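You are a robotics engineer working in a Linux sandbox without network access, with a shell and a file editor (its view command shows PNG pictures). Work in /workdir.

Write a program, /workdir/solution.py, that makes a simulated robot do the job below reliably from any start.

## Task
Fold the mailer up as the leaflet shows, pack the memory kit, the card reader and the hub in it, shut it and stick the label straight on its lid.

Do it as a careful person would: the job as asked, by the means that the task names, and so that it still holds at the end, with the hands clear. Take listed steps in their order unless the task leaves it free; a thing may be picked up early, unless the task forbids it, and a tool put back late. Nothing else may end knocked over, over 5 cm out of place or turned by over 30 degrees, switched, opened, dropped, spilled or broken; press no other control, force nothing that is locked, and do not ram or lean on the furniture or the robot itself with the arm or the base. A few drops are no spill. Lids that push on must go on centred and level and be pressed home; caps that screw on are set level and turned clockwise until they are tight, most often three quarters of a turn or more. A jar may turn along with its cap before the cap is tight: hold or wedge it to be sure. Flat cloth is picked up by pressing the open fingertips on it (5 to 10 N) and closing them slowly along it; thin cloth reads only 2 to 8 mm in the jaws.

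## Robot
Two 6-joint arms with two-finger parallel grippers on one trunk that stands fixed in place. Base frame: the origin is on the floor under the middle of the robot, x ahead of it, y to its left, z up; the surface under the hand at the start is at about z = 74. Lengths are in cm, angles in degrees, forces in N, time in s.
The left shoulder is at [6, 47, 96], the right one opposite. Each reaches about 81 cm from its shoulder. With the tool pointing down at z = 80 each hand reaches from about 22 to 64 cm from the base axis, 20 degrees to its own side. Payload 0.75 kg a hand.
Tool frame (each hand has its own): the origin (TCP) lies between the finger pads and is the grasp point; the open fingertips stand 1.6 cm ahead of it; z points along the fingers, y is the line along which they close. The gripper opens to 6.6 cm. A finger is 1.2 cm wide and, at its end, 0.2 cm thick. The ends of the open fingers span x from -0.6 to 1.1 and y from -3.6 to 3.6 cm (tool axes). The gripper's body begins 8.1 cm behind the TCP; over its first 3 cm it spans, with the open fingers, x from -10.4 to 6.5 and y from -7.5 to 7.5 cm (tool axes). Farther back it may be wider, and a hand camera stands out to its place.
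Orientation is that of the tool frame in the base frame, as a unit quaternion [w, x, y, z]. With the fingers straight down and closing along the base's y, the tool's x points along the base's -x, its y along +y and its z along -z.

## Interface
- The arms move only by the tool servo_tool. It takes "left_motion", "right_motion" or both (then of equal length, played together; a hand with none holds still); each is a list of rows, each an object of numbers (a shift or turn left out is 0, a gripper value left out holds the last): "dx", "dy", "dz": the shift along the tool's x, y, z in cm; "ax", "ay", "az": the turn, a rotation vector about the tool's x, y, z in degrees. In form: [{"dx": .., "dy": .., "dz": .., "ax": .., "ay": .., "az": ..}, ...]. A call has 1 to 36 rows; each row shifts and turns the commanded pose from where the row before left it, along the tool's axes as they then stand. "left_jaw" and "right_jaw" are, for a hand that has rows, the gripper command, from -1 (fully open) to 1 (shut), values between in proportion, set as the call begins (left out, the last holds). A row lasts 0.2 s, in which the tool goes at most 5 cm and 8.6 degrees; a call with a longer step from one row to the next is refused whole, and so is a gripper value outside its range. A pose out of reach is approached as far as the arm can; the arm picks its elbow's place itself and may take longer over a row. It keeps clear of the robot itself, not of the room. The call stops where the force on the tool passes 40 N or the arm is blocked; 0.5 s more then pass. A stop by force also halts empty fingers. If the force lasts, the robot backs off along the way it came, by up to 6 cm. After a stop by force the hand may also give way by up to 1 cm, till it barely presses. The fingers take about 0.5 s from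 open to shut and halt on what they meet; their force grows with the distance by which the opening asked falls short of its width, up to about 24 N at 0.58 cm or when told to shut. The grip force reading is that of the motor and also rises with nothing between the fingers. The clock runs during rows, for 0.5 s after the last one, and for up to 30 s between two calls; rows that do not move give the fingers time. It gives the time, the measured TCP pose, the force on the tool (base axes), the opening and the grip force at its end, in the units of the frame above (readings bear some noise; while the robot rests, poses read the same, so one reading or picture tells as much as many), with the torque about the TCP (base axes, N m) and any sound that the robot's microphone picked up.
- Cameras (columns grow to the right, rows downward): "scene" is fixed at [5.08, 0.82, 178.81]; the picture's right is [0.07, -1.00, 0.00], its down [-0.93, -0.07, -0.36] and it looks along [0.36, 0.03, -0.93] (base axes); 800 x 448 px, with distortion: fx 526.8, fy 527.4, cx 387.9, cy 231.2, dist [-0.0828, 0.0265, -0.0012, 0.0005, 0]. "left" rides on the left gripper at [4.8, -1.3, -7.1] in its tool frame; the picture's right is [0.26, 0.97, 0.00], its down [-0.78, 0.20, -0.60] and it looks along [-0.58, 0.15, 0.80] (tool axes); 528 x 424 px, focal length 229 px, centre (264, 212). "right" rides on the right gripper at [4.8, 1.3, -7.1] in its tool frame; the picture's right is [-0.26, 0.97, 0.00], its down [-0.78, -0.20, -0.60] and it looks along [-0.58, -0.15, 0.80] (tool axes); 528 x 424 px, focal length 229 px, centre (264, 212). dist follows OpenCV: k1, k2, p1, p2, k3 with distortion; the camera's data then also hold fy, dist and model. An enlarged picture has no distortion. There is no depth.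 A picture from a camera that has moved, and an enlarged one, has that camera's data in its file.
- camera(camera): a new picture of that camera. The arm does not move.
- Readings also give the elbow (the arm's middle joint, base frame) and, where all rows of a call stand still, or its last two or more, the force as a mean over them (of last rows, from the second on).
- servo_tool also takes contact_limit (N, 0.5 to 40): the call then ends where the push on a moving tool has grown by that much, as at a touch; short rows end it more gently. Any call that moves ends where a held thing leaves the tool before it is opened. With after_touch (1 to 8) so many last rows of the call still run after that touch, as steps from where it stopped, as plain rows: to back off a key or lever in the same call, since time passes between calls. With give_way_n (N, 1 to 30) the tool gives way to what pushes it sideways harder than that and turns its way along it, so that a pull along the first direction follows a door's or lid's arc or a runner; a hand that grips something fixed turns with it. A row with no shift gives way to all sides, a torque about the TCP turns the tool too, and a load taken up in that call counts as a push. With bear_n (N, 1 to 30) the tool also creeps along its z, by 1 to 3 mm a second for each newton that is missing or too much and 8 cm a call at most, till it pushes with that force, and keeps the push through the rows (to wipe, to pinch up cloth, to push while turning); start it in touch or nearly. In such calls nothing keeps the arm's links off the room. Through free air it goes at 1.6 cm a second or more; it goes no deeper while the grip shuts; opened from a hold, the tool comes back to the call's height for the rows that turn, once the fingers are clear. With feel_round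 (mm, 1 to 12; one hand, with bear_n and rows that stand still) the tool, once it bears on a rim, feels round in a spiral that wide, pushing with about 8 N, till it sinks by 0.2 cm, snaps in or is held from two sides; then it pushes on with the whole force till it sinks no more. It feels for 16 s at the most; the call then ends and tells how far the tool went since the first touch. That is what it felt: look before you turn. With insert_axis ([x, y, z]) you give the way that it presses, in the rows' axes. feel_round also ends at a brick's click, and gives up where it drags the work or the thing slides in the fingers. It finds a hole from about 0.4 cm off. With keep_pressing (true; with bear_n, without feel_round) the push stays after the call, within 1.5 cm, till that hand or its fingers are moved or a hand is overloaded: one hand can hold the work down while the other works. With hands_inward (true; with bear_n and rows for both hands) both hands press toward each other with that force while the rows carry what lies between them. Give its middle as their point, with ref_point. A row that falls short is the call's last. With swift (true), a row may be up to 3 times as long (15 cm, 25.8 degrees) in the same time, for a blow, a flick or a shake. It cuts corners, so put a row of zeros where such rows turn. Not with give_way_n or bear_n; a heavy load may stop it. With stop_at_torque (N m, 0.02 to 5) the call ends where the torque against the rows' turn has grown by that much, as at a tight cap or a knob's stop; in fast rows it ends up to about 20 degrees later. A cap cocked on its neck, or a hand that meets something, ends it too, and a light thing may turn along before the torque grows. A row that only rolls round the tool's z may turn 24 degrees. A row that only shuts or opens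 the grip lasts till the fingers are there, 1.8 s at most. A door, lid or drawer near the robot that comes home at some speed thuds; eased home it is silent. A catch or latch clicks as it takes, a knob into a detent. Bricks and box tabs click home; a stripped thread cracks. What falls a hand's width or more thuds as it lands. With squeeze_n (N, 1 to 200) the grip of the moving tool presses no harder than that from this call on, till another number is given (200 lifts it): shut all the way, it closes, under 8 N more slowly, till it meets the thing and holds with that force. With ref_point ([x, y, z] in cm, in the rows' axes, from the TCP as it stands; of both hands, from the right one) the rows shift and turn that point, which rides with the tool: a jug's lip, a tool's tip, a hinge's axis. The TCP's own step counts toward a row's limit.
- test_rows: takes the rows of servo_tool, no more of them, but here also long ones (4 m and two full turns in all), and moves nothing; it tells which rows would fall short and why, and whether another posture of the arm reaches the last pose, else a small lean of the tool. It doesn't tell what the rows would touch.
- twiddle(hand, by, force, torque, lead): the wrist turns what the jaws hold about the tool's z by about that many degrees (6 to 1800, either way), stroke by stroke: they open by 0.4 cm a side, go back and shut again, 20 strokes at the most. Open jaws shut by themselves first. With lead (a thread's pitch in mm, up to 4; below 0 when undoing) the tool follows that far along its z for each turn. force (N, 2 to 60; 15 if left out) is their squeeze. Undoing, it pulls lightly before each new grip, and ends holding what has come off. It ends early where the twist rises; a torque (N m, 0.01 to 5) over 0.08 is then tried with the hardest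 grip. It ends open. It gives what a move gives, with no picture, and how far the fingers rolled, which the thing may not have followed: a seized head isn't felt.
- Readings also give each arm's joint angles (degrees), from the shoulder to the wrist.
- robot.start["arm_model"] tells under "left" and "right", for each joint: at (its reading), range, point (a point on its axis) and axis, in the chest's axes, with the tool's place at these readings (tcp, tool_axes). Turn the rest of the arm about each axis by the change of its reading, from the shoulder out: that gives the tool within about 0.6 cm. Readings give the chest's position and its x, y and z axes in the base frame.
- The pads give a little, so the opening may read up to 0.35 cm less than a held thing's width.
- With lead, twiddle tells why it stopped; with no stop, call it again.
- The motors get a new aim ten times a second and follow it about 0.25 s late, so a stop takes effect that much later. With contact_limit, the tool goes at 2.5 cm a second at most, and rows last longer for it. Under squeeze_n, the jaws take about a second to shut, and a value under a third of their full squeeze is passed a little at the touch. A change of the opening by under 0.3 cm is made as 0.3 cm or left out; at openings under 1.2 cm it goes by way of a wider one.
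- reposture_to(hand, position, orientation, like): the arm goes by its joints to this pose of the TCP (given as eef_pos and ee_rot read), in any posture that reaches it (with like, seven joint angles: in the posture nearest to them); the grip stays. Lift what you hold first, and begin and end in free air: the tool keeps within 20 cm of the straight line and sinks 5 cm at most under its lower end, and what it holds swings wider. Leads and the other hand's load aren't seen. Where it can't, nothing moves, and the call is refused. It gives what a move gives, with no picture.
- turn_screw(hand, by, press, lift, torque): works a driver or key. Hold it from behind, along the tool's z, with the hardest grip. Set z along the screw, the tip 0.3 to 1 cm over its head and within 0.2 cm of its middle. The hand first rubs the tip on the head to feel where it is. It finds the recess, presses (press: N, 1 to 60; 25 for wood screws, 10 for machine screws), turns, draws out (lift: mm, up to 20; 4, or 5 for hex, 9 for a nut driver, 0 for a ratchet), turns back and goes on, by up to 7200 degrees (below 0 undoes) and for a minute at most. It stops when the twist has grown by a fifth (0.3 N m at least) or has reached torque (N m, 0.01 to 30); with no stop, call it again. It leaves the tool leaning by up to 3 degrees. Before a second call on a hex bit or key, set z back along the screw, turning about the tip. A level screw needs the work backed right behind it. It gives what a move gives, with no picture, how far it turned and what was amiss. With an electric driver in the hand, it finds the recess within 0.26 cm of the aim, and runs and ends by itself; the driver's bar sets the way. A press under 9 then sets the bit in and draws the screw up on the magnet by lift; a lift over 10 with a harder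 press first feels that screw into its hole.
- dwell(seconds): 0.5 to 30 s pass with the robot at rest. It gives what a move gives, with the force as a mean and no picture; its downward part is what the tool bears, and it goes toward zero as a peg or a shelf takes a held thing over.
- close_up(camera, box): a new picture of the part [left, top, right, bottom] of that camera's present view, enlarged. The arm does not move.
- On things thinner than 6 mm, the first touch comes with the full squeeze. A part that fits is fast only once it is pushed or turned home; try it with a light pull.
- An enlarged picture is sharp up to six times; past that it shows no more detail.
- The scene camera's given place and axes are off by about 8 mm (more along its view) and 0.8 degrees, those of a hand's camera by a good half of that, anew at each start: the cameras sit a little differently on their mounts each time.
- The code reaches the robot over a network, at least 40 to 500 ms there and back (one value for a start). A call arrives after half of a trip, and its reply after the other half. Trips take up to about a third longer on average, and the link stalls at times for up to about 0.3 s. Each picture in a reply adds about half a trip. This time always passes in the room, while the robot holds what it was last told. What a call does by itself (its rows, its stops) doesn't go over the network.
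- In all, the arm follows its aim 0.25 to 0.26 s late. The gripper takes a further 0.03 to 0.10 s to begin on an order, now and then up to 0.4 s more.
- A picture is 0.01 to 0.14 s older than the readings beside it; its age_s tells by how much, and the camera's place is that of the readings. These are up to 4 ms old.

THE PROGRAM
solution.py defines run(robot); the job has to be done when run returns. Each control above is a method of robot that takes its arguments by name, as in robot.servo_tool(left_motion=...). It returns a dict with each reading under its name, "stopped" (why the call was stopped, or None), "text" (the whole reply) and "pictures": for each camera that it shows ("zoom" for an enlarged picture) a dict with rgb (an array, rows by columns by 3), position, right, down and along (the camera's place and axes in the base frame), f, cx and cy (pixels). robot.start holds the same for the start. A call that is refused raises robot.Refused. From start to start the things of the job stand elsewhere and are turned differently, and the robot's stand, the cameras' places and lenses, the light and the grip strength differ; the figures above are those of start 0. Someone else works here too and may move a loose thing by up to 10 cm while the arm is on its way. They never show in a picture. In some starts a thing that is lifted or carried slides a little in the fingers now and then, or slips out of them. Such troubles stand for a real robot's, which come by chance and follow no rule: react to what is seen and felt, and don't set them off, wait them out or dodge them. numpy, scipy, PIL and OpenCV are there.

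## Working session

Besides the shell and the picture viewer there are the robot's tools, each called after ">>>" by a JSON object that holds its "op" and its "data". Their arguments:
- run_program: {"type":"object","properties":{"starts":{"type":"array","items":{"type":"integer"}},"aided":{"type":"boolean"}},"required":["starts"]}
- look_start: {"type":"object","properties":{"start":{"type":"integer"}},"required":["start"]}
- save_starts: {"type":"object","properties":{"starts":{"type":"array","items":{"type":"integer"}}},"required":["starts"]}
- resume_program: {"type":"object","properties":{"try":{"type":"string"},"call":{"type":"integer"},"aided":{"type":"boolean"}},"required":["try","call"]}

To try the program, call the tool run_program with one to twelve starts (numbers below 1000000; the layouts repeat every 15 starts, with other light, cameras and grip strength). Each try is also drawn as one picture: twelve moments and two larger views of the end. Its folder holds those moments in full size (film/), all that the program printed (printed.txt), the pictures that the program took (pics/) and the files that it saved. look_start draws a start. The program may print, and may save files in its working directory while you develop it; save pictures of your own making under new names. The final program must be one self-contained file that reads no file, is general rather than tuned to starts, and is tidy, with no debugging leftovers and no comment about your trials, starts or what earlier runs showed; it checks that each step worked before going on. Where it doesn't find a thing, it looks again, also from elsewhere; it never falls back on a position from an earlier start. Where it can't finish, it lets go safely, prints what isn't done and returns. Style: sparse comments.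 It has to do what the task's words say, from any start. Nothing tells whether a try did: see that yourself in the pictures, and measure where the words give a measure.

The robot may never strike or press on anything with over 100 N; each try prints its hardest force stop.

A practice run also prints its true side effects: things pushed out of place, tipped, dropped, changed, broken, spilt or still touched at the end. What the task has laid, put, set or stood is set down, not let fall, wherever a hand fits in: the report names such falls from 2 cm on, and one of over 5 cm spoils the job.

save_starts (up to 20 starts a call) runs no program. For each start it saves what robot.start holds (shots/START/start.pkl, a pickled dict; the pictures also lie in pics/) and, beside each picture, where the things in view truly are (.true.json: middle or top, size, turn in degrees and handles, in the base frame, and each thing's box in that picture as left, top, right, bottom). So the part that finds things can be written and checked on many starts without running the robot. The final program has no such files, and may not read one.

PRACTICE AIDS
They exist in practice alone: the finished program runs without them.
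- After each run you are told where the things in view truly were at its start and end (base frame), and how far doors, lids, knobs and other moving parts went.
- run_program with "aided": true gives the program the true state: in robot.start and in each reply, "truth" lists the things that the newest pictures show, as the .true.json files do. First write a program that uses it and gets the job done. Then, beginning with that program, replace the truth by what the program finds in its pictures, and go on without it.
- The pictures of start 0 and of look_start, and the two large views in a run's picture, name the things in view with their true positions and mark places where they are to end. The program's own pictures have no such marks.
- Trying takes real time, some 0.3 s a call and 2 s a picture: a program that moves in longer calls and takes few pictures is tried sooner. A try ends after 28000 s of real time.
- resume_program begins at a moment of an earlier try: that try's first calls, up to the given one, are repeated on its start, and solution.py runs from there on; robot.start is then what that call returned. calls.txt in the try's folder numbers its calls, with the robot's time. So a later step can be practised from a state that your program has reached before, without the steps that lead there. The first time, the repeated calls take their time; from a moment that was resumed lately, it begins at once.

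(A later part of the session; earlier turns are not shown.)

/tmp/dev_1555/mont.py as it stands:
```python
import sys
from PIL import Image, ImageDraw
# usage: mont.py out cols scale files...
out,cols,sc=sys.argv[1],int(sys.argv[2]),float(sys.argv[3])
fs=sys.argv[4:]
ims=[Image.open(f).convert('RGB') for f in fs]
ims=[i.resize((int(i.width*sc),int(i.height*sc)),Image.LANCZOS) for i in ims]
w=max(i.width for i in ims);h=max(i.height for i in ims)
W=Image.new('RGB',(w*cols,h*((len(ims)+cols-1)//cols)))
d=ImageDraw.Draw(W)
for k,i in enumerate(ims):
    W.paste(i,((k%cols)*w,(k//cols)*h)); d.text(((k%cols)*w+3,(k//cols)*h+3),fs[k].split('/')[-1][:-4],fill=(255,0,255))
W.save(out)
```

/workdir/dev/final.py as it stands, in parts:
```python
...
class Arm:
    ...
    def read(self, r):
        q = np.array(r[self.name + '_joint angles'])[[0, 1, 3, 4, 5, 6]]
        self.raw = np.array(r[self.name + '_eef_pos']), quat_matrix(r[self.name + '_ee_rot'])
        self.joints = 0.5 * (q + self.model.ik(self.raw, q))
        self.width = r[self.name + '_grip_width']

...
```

View /workdir/runs/125_start180/film.png

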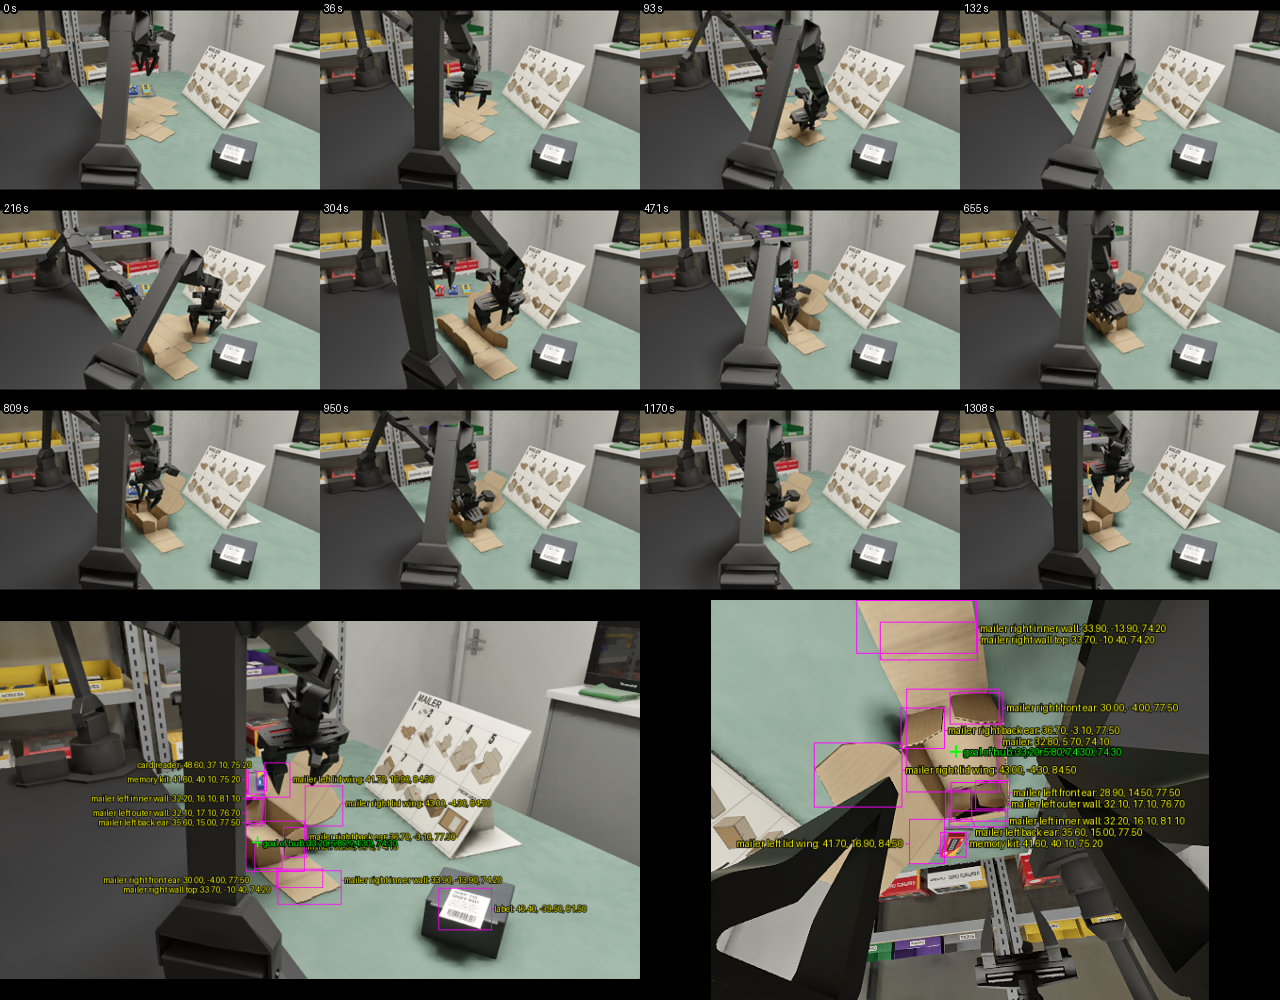

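```bash
cd /workdir/dev; cat steps.py model.py; cat ../runs/125_start180/printed.txt; ls ../runs/125_start180/pics/*.png | xargs -n1 basename | tr '\n' ' ' | sed 's/.png//g' | cut -c 600-
```

```text
class Step:
    """A move, the hands that may make it, and tests of whether it has worked and whether that still holds later on."""
    def __init__(s,name,move,hands,done,kept=None,tries=5,rehearsed=None,move_cost=.5):
        s.name=name; s.move=move; s.hands=hands; s.done=done; s.kept=kept or done; s.tries=tries; s.rehearsed=rehearsed or move; s.move_cost=move_cost
def beyond(**limits): return lambda job:any(job.st[k]>v for k,v in limits.items())
def ear_step(h,wall):
    ear='ear'+letter(wall)+letter(h)
    return Step(f'folding the {h} {wall} ear in',partial(Folder.fold_ear,wall=wall),[BY[h]],beyond(**{ear:70}),beyond(**{ear:50,'outer'+letter(h):22}),6)
def side_step(h):
    up=beyond(**{'outer'+letter(h):78})
    return Step(f'locking the {h} side wall',Folder.side_wall,[BY[h]],lambda job:up(job) and job.tabs[h]>1,up,9)
def wing_step(h):
    wing='wing'+letter(h)
    return Step(f'folding the {h} wing',Folder.fold_wing,[BY[h]],beyond(**{wing:78}),beyond(**{wing:60}))
def pack_step(name):
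    return Step(f'packing the {name}',partial(Job.pack,name=name),[BY['left']],lambda job:name in job.packed,tries=6,rehearsed=Rehearsal.pack)
STEPS=[Step('raising the front wall',Folder.front_wall,[BY['left']],lambda job:job.st['front']>(80.5 if job.overfolds<3 else 70),beyond(front=35),9),
       Step('raising the back wall',Folder.back_wall,list(BY.values()),beyond(back=70),beyond(back=35),8),
       *[ear_step(h,wall) for h in HANDS for wall in('front','back')],
       Step('squaring the walls',Folder.square_walls,[BY['right']],lambda job:True,lambda job:job.st['outerL']>78 or min(job.st['front'],job.st['back'])>80,12),
       side_step('left'),side_step('right'),wing_step('right'),wing_step('left'),
       Step('folding the flap',Folder.fold_flap,[BY['left']],beyond(flap=50),beyond(flap=30)),
       *map(pack_step,ITEMS),
       Step('shutting the lid',Folder.shut,[BY['left']],lambda job:job.pressed and job.st['lid']>78,beyond(lid=72),11),
       Step('sticking the label on',Job.stick_label,[BY['right']],lambda job:job.labelled,tries=3,rehearsed=Folder.lay_label,move_cost=3)]
def _half(side):
    """The panels at one end of the blank, each as (parent, hinge point, hinge axis, outline)."""
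    m=lambda P:[(side*u,v) for u,v in P]; n='R' if side>0 else 'L'; ax=(0,-side,0)
    ear=[(8.99,5.75),(13.4,5.75),(13.87,6.2),(13.87,10.15),(11.3,11.55),(8.99,11.55)]
    outer=[(9.33,-5.52),(15.84,-5.52),(15.84,5.52),(9.33,5.52)]; top=[(15.84,-5.2),(16.5,-5.1),(16.5,5.1),(15.84,5.2)]; inner=[(16.5,-5.1),(22.7,-4.82),(22.7,4.82),(16.5,5.1)]
    wing=[(8.14,12.1),(9.3,12.4),(10.4,12.9),(11.4,13.65),(12.3,14.6),(13.72,16.7),(13.72,19.75),(8.14,21.7)]
    return {'outer'+n:('floor',(side*9.33,0),ax,m(outer)),'top'+n:('outer'+n,(side*15.84,0),ax,m(top)),'inner'+n:('top'+n,(side*16.5,0),ax,m(inner)),
            'earF'+n:('front',(side*8.99,0),ax,m([(u,-v) for u,v in ear])),'earB'+n:('back',(side*8.99,0),ax,m(ear)),'wing'+n:('lid',(side*8.14,0),ax,m(wing))}
def _rect(u,v0,v1): return [(-u,v0),(u,v0),(u,v1),(-u,v1)]
FLAP=[(-7.68,22.25),(7.68,22.25),(7.68,26.2),(7.1,27.6),(5.7,28.2),(-5.7,28.2),(-7.1,27.6),(-7.68,26.2)]
PANELS={'floor':(None,(0,0),(1,0,0),_rect(9.33,-5.41,5.41)),
        'front':('floor',(0,-5.41),(-1,0,0),_rect(8.99,-11.8,-5.41)),
        'back':('floor',(0,5.41),(1,0,0),_rect(8.99,5.41,11.87)),
        'lid':('back',(0,11.87),(1,0,0),_rect(8.17,11.87,22.25)),
        'flap':('lid',(0,22.25),(1,0,0),FLAP),
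        **_half(1),**_half(-1)}
HINGES=list(PANELS)[1:]
def panel_frames(ang):
    T={None:(np.eye(3),np.zeros(3))}
    for n,(par,h,ax,_) in PANELS.items():
        R,t=T[par]; S=cv2.Rodrigues(np.array(ax,float)*np.radians(ang.get(n,0)))[0]; h=np.array([*h,.15])
        T[n]=R@S,t+R@(h-S@h)
    return T
def on_panel(ang,n,u,v,w=.15):
    R,t=panel_frames(ang)[n]; return R@[u,v,w]+t
def _hull(a,b,step=2.):
    """Points on the surface between two rectangles, each given as (x0, x1, y0, y1, z)."""
    n=lambda d:np.linspace(0,1,int(d/step)+2)
    out=[]
    for t in n(abs(a[4]-b[4])):
        x0,x1,y0,y1,z=np.array(a)*(1-t)+np.array(b)*t
        out+=[(x0+(x1-x0)*i,y0+(y1-y0)*j,z) for i in n(x1-x0) for j in n(y1-y0) if t in(0,1) or i in(0,1) or j in (0,1)]
    return np.array(out)
@lru_cache(None)
def _hand(h,width):
    o=width/2; cy=-1.4 if h=='left' else 1.4
    finger=_hull((-.6,.6,o,o+.2,1.6),(-2.5,2.5,o+.3,o+2.7,-4.7))
    body=_hull((-2.2,2.2,-7.5,7.5,-8.1),(-3,3,-7.5,7.5,-11)); camera=_hull((4.2,6.5,-1.2,1.2,-6.6),(3,6.5,-1.2,1.2,-9.2))+[0,cy,0]
    handle=_hull((-9,-6,-2.2,2.2,-9.5),(-10.5,-2,-2.2,2.2,-14))
    return np.vstack([finger,finger*[1,-1,1],body,camera,handle])
def hand_parts(h,width): return _hand(h,round(width))
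def ori(az,tu=0,tv=0):
    """Fingers down, the hand camera toward an azimuth, the wrist leaning to +u and to +v."""
    return Rv([-tv,0,0])@Rv([0,tu,0])@Rz(az+180)@DOWN
def cs(a): return np.cos(np.radians(a)),np.sin(np.radians(a))
Stopped: locking the left side wall did not work.
Not done: locking the left side wall, locking the right side wall, folding the right wing, folding the left wing, folding the flap, packing the memory kit, packing the card reader, packing the hub, shutting the lid, sticking the label on
305_left 306_zoom 317_left 319_left 320_zoom 337_right 339_right 340_zoom 351_right 353_right 354_zoom 386_right 387_zoom 410_left 411_zoom 423_left 424_zoom 462_left 463_right 465_left 466_right 467_zoom 504_left 505_right 507_left 508_right 509_zoom 547_left 548_right 550_left 551_right 552_zoom 588_left 589_right 591_left 592_right 593_zoom 630_left 631_right 633_left 634_right 635_zoom 647_left 648_right 649_zoom 687_left 688_right 690_left 691_right 692_zoom 729_left 730_right 733_left 734_right 735_zoom 
```

```bash
cd /workdir/runs/125_start180/pics; python /workdir/dev/mont.py /tmp/m.png 3 1 386_right.png 410_left.png 423_left.png 462_left.png 463_right.png 465_left.png; cat /workdir/dev/ex.py; cat /workdir/dev/mk.sh /workdir/dev/s.sh /workdir/dev/q.sh /workdir/dev/w.sh
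```

```text
import glob,sys,traceback,pickle
np.set_printoptions(precision=2, suppress=True, linewidth=160)
_match=match_folds
def match_folds(views,before,expected): return JOB.estimate(views,expected)
ORACLE=False; RESUME=None; UNTIL=None; WATCH=(); MORE=None; EVERY=6; ZOOM=None; PEEK=()
_lf=open('log.txt','w'); _df=open('data.pkl','wb')
def log(*a): print(*a,file=_lf); _lf.flush()
def dump(*a): pickle.dump(a,_df); _df.flush()
SHORT={'front wall':'front','back wall':'back','lid':'lid','tuck flap':'flap'}
for _s,_n in(('left','L'),('right','R')):
    SHORT.update({_s+' outer wall':'outer'+_n,_s+' wall top':'top'+_n,_s+' inner wall':'inner'+_n,_s+' front ear':'earF'+_n,_s+' back ear':'earB'+_n,_s+' lid wing':'wing'+_n})
def caller(skip=('play','mv','_mv','path','press','grip','land','f','hand_view','scene_view','fit','take_views','unhold')):
    f=sys._getframe(1)
    while f.f_code.co_name in skip or f.f_code.co_name[0]=='<': f=f.f_back
    return f.f_code.co_name
class Proxy:
    def __init__(s,robot): s.robot=robot; s.start=robot.start; s.n=0; s.truth=[]; s.Refused=robot.Refused; s.ang=dict.fromkeys(HINGES,0.); s.seen=set(); s.things={}
    def __getattr__(s,name):
        def f(**k):
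            r=getattr(s.robot,name)(**k); s.n+=1
            if r.get('pictures'):
                s.truth=r.get('truth') or []; new={SHORT[t['name'][7:]]:t['now'] for t in s.truth if 'now' in t and t['name'][7:] in SHORT}; s.ang.update(new); s.seen|=set(new)
                s.things.update({t['name']:t for t in s.truth if 'now' not in t}); s.seen|={t['name'] for t in s.truth}
            if name=='servo_tool' or 'heard' in r['text']:
                extra=[re.sub(r'\(the readings are from.*','',l) for l in r['text'].split('\n') if not re.match(r'(time|left_|right_|chest|left joints|right joints|truth|stops so far)',l)]
                if extra: log('  !!',s.n,caller(),' '.join(extra)[:170])
            return r
        return f
def fmt(d): return ' '.join('%s=%.*f'%(k,1 if k in('x','y','z','yaw') else 0,v) for k,v in d.items())
def brief(t): return t and (*t['centre'],t['yaw'],t['tilt'])
_fit=Shape.fit
def _slab_fit(s,views,st,*a):
    out=_fit(s,views,st,*a); name={id(v):k for k,v in{**ITEMS,'label':LABEL,'order tray':TRAY}.items()}[id(s)]
    log('   fit',caller(('_slab_fit',)),name,fmt(out[0]),'%d %.2f'%(out[1]['hits'],out[1]['share']),'true',brief(JOB.robot.things.get(name)))
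    dump('slab',name,caller(('_slab_fit',)),[v.n for v in views],st,JOB.robot.things.get(name)); return out
Slab.fit=_slab_fit
class Dev(Job):
    last={}
    def keep(s,v):
        v.n=s.robot.n; dump('view',v.n,caller(('keep','hand_view','scene_view')),{**v.pic,'rgb':cv2.imencode('.png',v.pic['rgb'])[1]},v.pos0,v.R0,v.pivot,v.fix.copy(),v.sd,getattr(v,'q',None)); return v
    def hand_view(s,h,*a,**k): v=Job.hand_view(s,h,*a,**k); v.hand=h; v.pic['cam']=h; return s.keep(v)
    def scene_view(s,*a,**k): return s.keep(Job.scene_view(s,*a,**k))
    def observe(s,*kinds,**expected): s.robot.seen=set(); s.why=caller(('observe',)); Job.observe(s,*kinds,**expected)
    def estimate(s,views,expected):
        P=s.robot; st=_match(views,s.st,expected); m=P.things.get('mailer')
        if not m: log(' ',s.why,fmt({k:v for k,v in st.items() if k in expected or k not in HINGES})); dump('obs',s.why,[v.n for v in views],dict(s.st),expected,None,None); return st
        for n in expected:
            c=s.c+s.G@on_panel(st,n,*np.mean(PANELS[n][3],0))
            if n not in P.seen and n[:3]!='top': Job.scene_view(s,c,9)
            for h in HANDS:
                if n not in P.seen and n[:3]!='top' and h not in s.held:
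                    v=[v for v in views if getattr(v,'hand',0)==h][-1]; x,y=v.project(c)
                    if 0<x<528 and 0<y<424: x=int(np.clip(x,45,483)); y=int(np.clip(y,36,388)); P.close_up(camera=h,box=[x-45,y-36,x+45,y+36])
        if 'mailer' not in P.seen: Job.scene_view(s,s.c,14)
        m=P.things['mailer']; true={**P.ang,'x':m['centre'][0],'y':m['centre'][1],'yaw':m['yaw']}
        dump('obs',s.why,[v.n for v in views],dict(s.st),expected,true,set(P.seen))
        log(' ',s.why,'t%d'%s.r['time'],brief(m),'d(%.1f %.1f %.1f)'%tuple(st[k]-true[k] for k in('x','y','yaw')),
            *[('%s=%.0f%s'%(k,true[k],'(%.0f)'%st[k] if abs(st[k]-true[k])>3 else '') if k in P.seen else '%s=(%.0f)'%(k,st[k])) for k in HINGES if k in expected or abs(true[k]-s.last.get(k,0))>3 or k in P.seen and abs(st[k]-true[k])>8 or abs(st[k]-s.st[k])>10])
        s.last=true
        if ORACLE:
            st.update({k:true[k] for k in HINGES if k in P.seen})
            if max(abs(st['x']-true['x']),abs(st['y']-true['y']),abs(st['yaw']-true['yaw'])/4)>.6: st.update({k:true[k] for k in('x','y','yaw')})
        return st
    def calibrate(s):
        ok=Job.calibrate(s); log('calibrate',ok,fmt({k:s.st[k] for k in('x','y','yaw')}),brief(s.robot.things.get('mailer')),s.scene_fix); dump('cal',{h:a.fix for h,a in s.arm.items()}); return ok
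    def set_down(s,h,p,R): w=s.arm[h].width; Job.set_down(s,h,p,R); log('   set_down %.2f'%w)
    def step_aside(s,o): log('   aside',s.lag('left').round(1)); return Job.step_aside(s,o)
    def bear_down(s,*a):
        r=Job.bear_down(s,*a); log('   bear %.0f'%r,s.at(a[0],True)[0].round(1),s.lag(a[0]).round(1),np.round(s.r[a[0]+'_force']))
        if 'bear' in WATCH: s.peek('bear')
        return r
    def seat(s,h,*a,**k): log('   seat',h,'other width %.2f'%s.arm[BY[h][1]].width,'lag',s.lag(BY[h][1])); return Job.seat(s,h,*a,**k)
    def grip(s,**j):
        r=Job.grip(s,**j)
        for h,w in j.items():
            if w==0: log('   grip',caller(('grip','pinch')),'%.2f'%s.arm[h].width,s.lag(h).round(1))
        return r
    def feel(s,h,p,R):
        z=s.arm[h].fix[14]; Job.feel(s,h,p,R); log('   feel %s %.2f'%(h,z-s.arm[h].fix[14]))
    def route(s,goal): r=Job.route(s,goal); log('   move',fmt(r[0]),'>',fmt(goal)); return r
    def position(s,step):
        i=STEPS.index(step)
        if UNTIL is not None and i>=UNTIL: raise Stuck('until')
        s.count=getattr(s,'count',0)+1
        if MORE and s.count>s.first+(MORE(s) if callable(MORE) else MORE): raise Stuck('more')
        s.save('%d'%s.count); log('== %d [%d] %s call %d t%d'%(s.count,i,step.name,s.robot.n,s.r['time']))
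        return Job.position(s,step)
    def save(s,tag):
        d={k:v for k,v in s.__dict__.items() if k not in('robot','arm','r','ways','costs')}; d['tried']=s.tried[:-1]
        arms={h:{k:(v.__dict__ if isinstance(v,Chain) else v) for k,v in a.__dict__.items()} for h,a in s.arm.items()}
        dump('state',tag,d,arms,{k:getattr(s.robot,k) for k in('n','ang','things')},{k:v for k,v in s.r.items() if k!='pictures'},0)
    def peek(s,tag,size=30):
        s.robot.seen=set(); P=s.robot; c,size=ZOOM(s,tag) if ZOOM else ([0,2,4],size)
        for h in PEEK or ('scene',): Job.scene_view(s,s.c+s.G@c,size) if h=='scene' else Job.hand_view(s,h)
        log('    .',tag,brief(P.things.get('mailer')),*['%s=%.0f'%(k,P.ang[k]) for k in HINGES if abs(P.ang[k]-s.last.get(k,0))>2],'|',*[h[0]+str(s.at(h,True)[0].round(1))+str(s.lag(h).round(1))+str((s.G.T@s.r[h+'_force']).round().astype(int)) for h in HANDS]); s.last=dict(P.ang)
    def path(s,A,jaw=None,**fn):
        who=caller(('path',))
        if who not in WATCH: return Job.path(s,A,jaw,**fn)
        for part in np.array_split(A,max(1,len(A)//EVERY)):
            stop=Job.path(s,part,jaw,**fn); s.peek('%s %.0f'%(who,part[-1]))
            if stop: return stop
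def records(path):
    f=open(path,'rb')
    while True:
        try: yield pickle.load(f)
        except EOFError: return
def begin(robot):
    global JOB
    robot=Proxy(robot)
    if not RESUME: JOB=Dev(robot); return JOB
    S=robot.start; far=lambda x:abs(x[5]['time']-S['time'])/20+sum(np.abs(np.subtract(x[5][h+'_joint angles'],S[h+'_joint angles'])).sum() for h in HANDS)
    x=min(({0:n,**dict(enumerate(x[1:],1))} for n in RESUME for x in records(glob.glob('/workdir/runs/%s*/data.pkl'%n)[0]) if x[0]=='state'),key=far); log('resume',x[0],x[1],'%.1f'%far(x))
    _,_,d,arms,p,r,i=x.values()
    JOB=j=Dev.__new__(Dev); j.__dict__=d; robot.__dict__.update(p); j.robot=robot; j.r=r; j.arm={}; j.count=j.first=d.get('count',1)-1
    for h,a in arms.items():
        j.arm[h]=A=Arm.__new__(Arm); A.__dict__=a
        for k in('model','chain'): c=Chain.__new__(Chain); c.__dict__=a[k]; a[k]=c
    return j
def run(robot):
    j=begin(robot)
    try:
        if RESUME: j.plan(); j.carry_on()
        else: j.work()
        log('DONE t%d'%j.r['time'])
    except Stuck as e: log('STUCK',e)
    except Exception: log('ERROR',traceback.format_exc())
def _mv(s,*a,**k):
    r=Job.mv(s,*a,**k); who=caller(('mv','_mv','press','grip','land'))
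    if 'mv:'+who in WATCH: s.peek(who)
    return r
Dev.mv=_mv
cd /workdir/dev; cat base.py kin.py model.py vis.py match.py mot.py fold.py place.py job.py steps.py ex.py $@ > ../solution.py
# s.sh run: step sequences and endings
for d in $(ls -d /workdir/runs/$1*); do echo "$(basename $d | cut -c10-): $(grep -E '^==' $d/log.txt | sed -E 's/== [0-9]+ \[([0-9]+)\].*/\1/' | tr '\n' ' ') $(grep -E 'DONE|STUCK|ERROR' $d/log.txt | cut -c1-80)"; done
# q.sh run regex [width]: compact log
for d in $(ls -d /workdir/runs/$1*); do echo "## $(basename $d)"; grep -E "${2:-.}" $d/log.txt | sed -E 's/, 74\.[12]//; s/, 0\) /) /; s/; the commanded pose.*//; s/ stopped in row [0-9]+//; s/\.0\)/)/' | cut -c1-${3:-170}; done
sh /workdir/dev/q.sh $1 '.' 220 | sed -E 's/ r\[.*//; s/\| l/| /; s/  +/ /g; s/\([0-9.]+, [-0-9.]+, (-[0-9]+)\)/(\1)/'
```

View /tmp/m.png

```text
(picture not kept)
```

```bash
cd /workdir/dev; cat mot.py
```

```text
FRICTION=np.array([.3,.58,.53,.28,.18,.36])
STIFF=np.radians([71,250,240,60,75,16])
HANDS=('left','right')
SIDE={'left':-1,'right':1}
OPEN=6.6; FULL_SQUEEZE=200
class Stuck(Exception):
    """The job cannot go on."""
class Arm:
    """Turns poses and forces into commands that allow for the sag, friction and give of the joints."""
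    def __init__(s,name,start):
        s.name=name; s.model=Chain(start['arm_model'][name],np.array(start['chest position'])); s.chain=s.model
        s.read(start); s.aim=s.q.copy(); s.slip=np.array([0,-1.,0,0,0,0]); s.force=np.zeros(3); s.tip=np.array([.32,0,1.6])
        s.cmd=s.model.fk(s.command(s.aim))
        v=View(start['pictures'][name]); p,R=s.model.fk(s.q); s.eye=R.T@(v.pos0-p),R.T@v.R0; s.fix=np.zeros(15)
    def corrected(s,fix):
        c=copy.copy(s.model); c.at=c.at-fix[:6]; c.point=c.point+fix[12:]; c.tcp=c.tcp+fix[12:]; return c
    def camera(s,q,fix=None):
        fix=s.fix if fix is None else fix; p,R=s.corrected(fix).fk(q)
        return p+R@(s.eye[0]+fix[9:12]),R@Rv(fix[6:9])@s.eye[1],p
    def read(s,r):
        q=np.array(r[s.name+'_joint angles'])[[0,1,3,4,5,6]]
        s.raw=np.array(r[s.name+'_eef_pos']),qR(r[s.name+'_ee_rot'])
        s.q=.5*(q+s.model.ik(s.raw,q)); s.width=r[s.name+'_grip_width']
    def command(s,q):
        p,R,pts,axs=s.model.frames(q)
        def torque(x,f,n=6): return np.einsum('ij,ij->i',np.cross(x-pts,f),axs)/100*(np.arange(6)<n)
        weights=(pts[2],4,2),(pts[4],5,4),(p-12*R[:,2],1,6); sag=sum(torque(x,[0,0,-w],n) for x,w,n in weights)
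        return q+FRICTION*s.slip+(torque(p+R@s.tip,s.force)-sag)/STIFF
    def step(s,pose,force):
        q=s.chain.ik(pose,s.aim); s.slip=np.clip(s.slip+(q-s.aim)/.12,-1,1); s.aim=q; s.force=force
        return s.model.fk(s.command(q))
    def row(s,to):
        p,R=s.cmd; s.cmd=to
        return dict(zip(('dx','dy','dz','ax','ay','az'),map(float,(*(R.T@(to[0]-p)),*rv(R.T@to[1])))))
    def pose(s): return s.chain.fk(s.aim)
    def now(s): return s.chain.fk(s.q)
def line(a,b,n):
    d=rv(a[1].T@b[1]); return [(a[0]+(b[0]-a[0])*t,a[1]@Rv(d*t)) for t in np.arange(1,n+1)/n]
def rows_between(a,b,step,turn): return int(np.ceil(max(np.linalg.norm(b[0]-a[0])/step,np.linalg.norm(rv(a[1].T@b[1]))/turn)))
def steps(a,b,step): return np.linspace(a,b,int(np.ceil(abs(b-a)/step))+1)[1:]
class Bot:
    """Moves the fingertips through points given in the mailer's frame."""
    clicks=0; carrying=False; scene_sd=.8,.8
    def __init__(s,robot):
        s.robot=robot; s.r=robot.start; s.arm={h:Arm(h,s.r) for h in HANDS}; s.st=dict(x=36.,y=4.,yaw=-90.,**dict.fromkeys(HINGES,0.)); s.scene_fix=np.zeros(6)
        s.scene=s.r['pictures']['scene']; s.gain={k:white_balance(pic) for k,pic in s.r['pictures'].items()}; s.held={}; s.tabs=dict(left=0,right=0); s.frame()
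    def frame(s,st=None):
        st=st or s.st; s.c=np.array([st['x'],st['y'],TABLE]); s.G=Rz(st['yaw'])
    def play(s,paths,forces,jaw=None,free=False,squeeze=None):
        """Plays the paths, pushing with the forces; returns why they were stopped, if they were."""
        grips={h+'_jaw':float(np.clip(1-2*w/OPEN,-1,1)) for h,w in(jaw or {}).items()}
        if squeeze: grips['squeeze_n']=squeeze
        todo={}; tries=0
        for h,v in paths.items():
            a=s.arm[h]; todo[h]=[a.step((s.c+s.G@(p-R@a.tip),s.G@R),f) for (p,R),f in zip(v,forces[h])]
        while any(todo.values()):
            last={h:s.arm[h].cmd for h in todo}; cmds={h:[] for h in todo}
            for to in zip(*todo.values()):
                n=max(1,*(rows_between(last[h],pose,4.8,8.4) for h,pose in zip(todo,to)))
                for h,pose in zip(todo,to): cmds[h]+=line(last[h],pose,n); last[h]=pose
            before={h:a.cmd for h,a in s.arm.items()}
            s.r=s.robot.servo_tool(**{h+'_motion':[s.arm[h].row(c) for c in v[:36]] for h,v in cmds.items()},**grips)
            stop=s.r['stopped']; s.clicks+=s.r['text'].count('click'); todo={h:v[36:] for h,v in cmds.items()}
            for a in s.arm.values(): a.read(s.r)
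            if not stop: continue
            for a in s.arm.values(): a.cmd=a.raw
            tries+=1
            if s.carrying or 'left the tool' not in s.r['text'] or tries>3:
                for a in s.arm.values(): a.aim=a.q.copy(); a.force=np.zeros(3)
                return stop
            row=re.search(r'stopped in row (\d+)',s.r['text']); k=int(row[1])-1 if row else 0; n=len(next(iter(cmds.values())))
            todo={h:[cmds[h][i] if h in cmds else before[h] for i in[k,*range(k,n)]] for h in HANDS}
        if free:
            for h in paths:
                a=s.arm[h]; a.cmd=a.model.fk(a.command(a.aim)+.6*(a.q-a.aim)*(np.abs(a.slip)>.99))
    def at(s,h,real=False):
        a=s.arm[h]; p,R=a.now() if real else a.pose(); return s.G.T@(p+R@a.tip-s.c),s.G.T@R
    def lag(s,h): return s.at(h,True)[0]-s.at(h)[0]
    def tip(s,**t):
        """Sets the point that is steered: a fingertip, by its offset along the line of closing."""
        for h,y in t.items(): s.arm[h].tip=np.array([.32,y,1.6])
    def mv(s,step=3.,jaw=None,force=(),free=False,turn=6.,squeeze=None,rows=2,**to):
        """Moves each named hand straight through one or more (point, axes); None stands for no change."""
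        to={h:v if isinstance(v,list) else [v] for h,v in to.items()}
        segs=max(map(len,to.values())); cur={h:s.at(h) for h in to}; paths={h:[] for h in to}
        for i in range(segs):
            nxt={h:v[min(i,len(v)-1)] for h,v in to.items()}
            nxt={h:(cur[h][0] if p is None else np.array(p,float),cur[h][1] if R is None else R) for h,(p,R) in nxt.items()}
            n=max(1 if segs>1 else rows,*(rows_between(cur[h],nxt[h],step,turn) for h in to))
            for h in to: paths[h]+=line(cur[h],nxt[h],n)
            cur=nxt
        forces={}
        for h,v in paths.items():
            f0=s.arm[h].force; f1=s.G@np.array(force[h],float) if h in force else f0
            forces[h]=[f0+(f1-f0)*min(1,(k+1)/min(len(v),4)) for k in range(len(v))]
        return s.play(paths,forces,jaw,free,squeeze)
    def path(s,A,jaw=None,**fn):
        """Moves each named hand along its function of A, which gives (point, axes, force)."""
        P={h:[f(a) for a in A] for h,f in fn.items()}
        return s.play({h:[(np.array(p[0],float),p[1]) for p in v] for h,v in P.items()},{h:[s.G@np.array(p[2],float) for p in v] for h,v in P.items()},jaw)
    def press(s,**f): return s.mv(rows=4,force=f,**{h:(None,None) for h in f})
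    def grip(s,**j): return s.mv(rows=3,jaw=j,**{h:(None,None) for h in j})
    def land(s,**to):
        for z in (4,1.2): s.mv(free=True,step=2 if z==4 else 1,**{h:(np.add(p,[0,0,z]),R) for h,(p,R) in to.items()})
        return s.mv(step=.4,**to)
    def feel(s,h,p,R):
        """Touches the table and corrects the arm's height by it."""
        p=np.array([p[0],p[1],0.]); a=s.arm[h]; s.land(**{h:(p+[0,0,.3],R)})
        for z in(-.2,-.5,-.8):
            s.mv(step=.15,force={h:(0,0,-4)},**{h:(p+[0,0,z],R)})
            if s.lag(h)[2]>.15: break
        dz=s.at(h,True)[0][2]; a.fix[14]-=dz; a.chain=a.corrected(a.fix)
        s.mv(force={h:(0,0,-1)},**{h:(p,R)})
    def hand_view(s,h,sd=(.3,.15)):
        a=s.arm[h]; r=s.robot.camera(camera=h); v=View(r['pictures'][h],s.gain[h],sd); v.q=a.q.copy()
        v.pos0,v.R0,v.pivot=a.camera(v.q); return v
    def scene_view(s,P=None,size=None):
        if P is None: pic=s.robot.camera(camera='scene')['pictures']['scene']
        else:
            v=View(s.scene); v.fix=s.scene_fix; x,y=v.project(np.array(P,float)); rows,cols=v.shape
            dy=min(v.pic['f']*size/v.local(P)[2]/2,rows/2); dx=dy*cols/rows; x=np.clip(x,dx,cols-dx); y=np.clip(y,dy,rows-dy)
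            box=[int(x-dx),int(y-dy),int(x+dx),int(y+dy)]; pic=s.robot.close_up(camera='scene',box=box)['pictures']['zoom']
        v=View(pic,s.gain['scene'],s.scene_sd); v.fix=s.scene_fix.copy(); return v
```

```bash
cd /workdir/dev; cat > sr.py <<'E'
import sys,glob,re
for pat in sys.argv[1:]:
  for d in sorted(glob.glob('/workdir/runs/%s*'%pat)):
    try: L=open(d+'/log.txt').read().split('\n')
    except: continue
    A={}; step=None; clicks=0
    for l in L:
        m=re.match(r'== \d+ \[(\d+)\]',l)
        if m: step=int(m[1]); clicks=0; before=dict(A)
        if '!!' in l and step in(7,8): clicks+=l.count('click')
        if 'grip lock_tabs' in l or 'grip roll_side' in l: w=l.split()[2]; c0=clicks
        if re.match(r'  \w+ t\d+',l):
            for k,v in re.findall(r'(\w+)=\(?(-?\d+)',l): A[k]=int(v)
            if 'check_side' in l:
                n='L' if step==7 else 'R'; g=lambda B,*ks:' '.join('%3d'%B.get(k,0) for k in ks)
                print(d.split('/')[-1],n,'F/B',g(before,'front','back'),'ears',g(before,'earF'+n,'earB'+n),'side',g(before,'outer'+n,'top'+n,'inner'+n),'w',w,'clk',c0,clicks,'->',g(A,'outer'+n,'top'+n,'inner'+n),'|',g(A,'front','back','earF'+n,'earB'+n))
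E
python sr.py 104 106 120
```

```text
120_start165 L F/B  84  89 ears  92  89 side  33   1  16 w 1.78 clk 0 2 ->  90  81  98 |  88  88  90  90
120_start165 R F/B  88  88 ears  95  89 side  32   1  19 w 1.81 clk 0 2 ->  90  82  97 |  89  90  90  90
120_start166 L F/B  85  90 ears  96  90 side  34   1  20 w 1.87 clk 0 2 ->  90  82  97 |  88  89  90  90
120_start166 R F/B  88  89 ears  94  89 side  34   1  20 w 1.92 clk 0 2 ->  90  82  97 |  89  89  90  90
120_start167 L F/B  84  89 ears  94  90 side  32   1  16 w 1.80 clk 0 2 ->  90  83  97 |  88  88  90  90
120_start167 R F/B  90  88 ears  94  88 side  33   1  15 w 1.80 clk 0 2 ->  90  84  96 |  89  89  90  90
120_start168 L F/B  87  90 ears  90  90 side  33   1  14 w 1.80 clk 0 2 ->  90  83  96 |  88  88  90  90
120_start168 R F/B  88  88 ears  94  88 side  33   1  21 w 1.77 clk 0 2 ->  90  81  99 |  89  90  90  87
120_start169 L F/B  87  84 ears  94  91 side  32   1  22 w 1.82 clk 0 2 ->  90  81  98 |  88  89  90  90
120_start169 R F/B  88  88 ears  93  89 side  33   1  16 w 1.78 clk 0 2 ->  90  81  98 |  89  90  90  90
120_start170 L F/B  87  90 ears  91  90 side  33   1  21 w 1.89 clk 0 2 ->  90  83  96 |  88  89  90  90
120_start170 R F/B  88  89 ears  92  88 side  33   1  20 w 1.79 clk 0 2 ->  90  82  97 |  89  89  90  87
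120_start171 L F/B  87  89 ears  91  89 side  33   1  16 w 1.78 clk 0 2 ->  90  81  99 |  88  88  90  90
120_start171 R F/B  88  88 ears  90  87 side  30   1  19 w 1.82 clk 0 2 ->  90  83  97 |  89  90  90  86
120_start172 L F/B  88  86 ears  90  90 side  32   1  22 w 1.86 clk 0 2 ->  90  84  96 |  88  88  90  90
120_start172 R F/B  88  88 ears  94  90 side  32   1  18 w 1.68 clk 0 2 ->  90  82  98 |  89  89  90  90
120_start173 L F/B  87  91 ears  92  92 side  31   1  20 w 1.85 clk 0 2 ->  90  82  98 |  89  90  90  90
120_start173 R F/B  89  90 ears  91  89 side  32   1  18 w 1.75 clk 0 2 ->  90  83  96 |  89  90  90  90
120_start174 L F/B  86  91 ears  91  91 side  31   1  15 w 1.77 clk 0 2 ->  90  82  98 |  88  91  90  90
120_start174 R F/B  89  91 ears  95  88 side  34   1  19 w 1.80 clk 0 2 ->  90  83  96 |  89  90  90  90
120_start177 L F/B  86  90 ears  94  90 side  32   1  16 w 1.87 clk 0 2 ->  90  84  95 |  88  89  90  90
120_start177 R F/B  88  89 ears  92  89 side  33   1  15 w 1.72 clk 0 2 ->  90  81  98 |  89  89  90  87
120_start179 L F/B  84  89 ears  93  90 side  31   1  15 w 1.82 clk 0 2 ->  90  84  95 |  88  88  90  90
120_start179 R F/B  88  88 ears  96  79 side  31   1  17 w 1.75 clk 0 2 ->  90  81  98 |  89  89  90  90
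```

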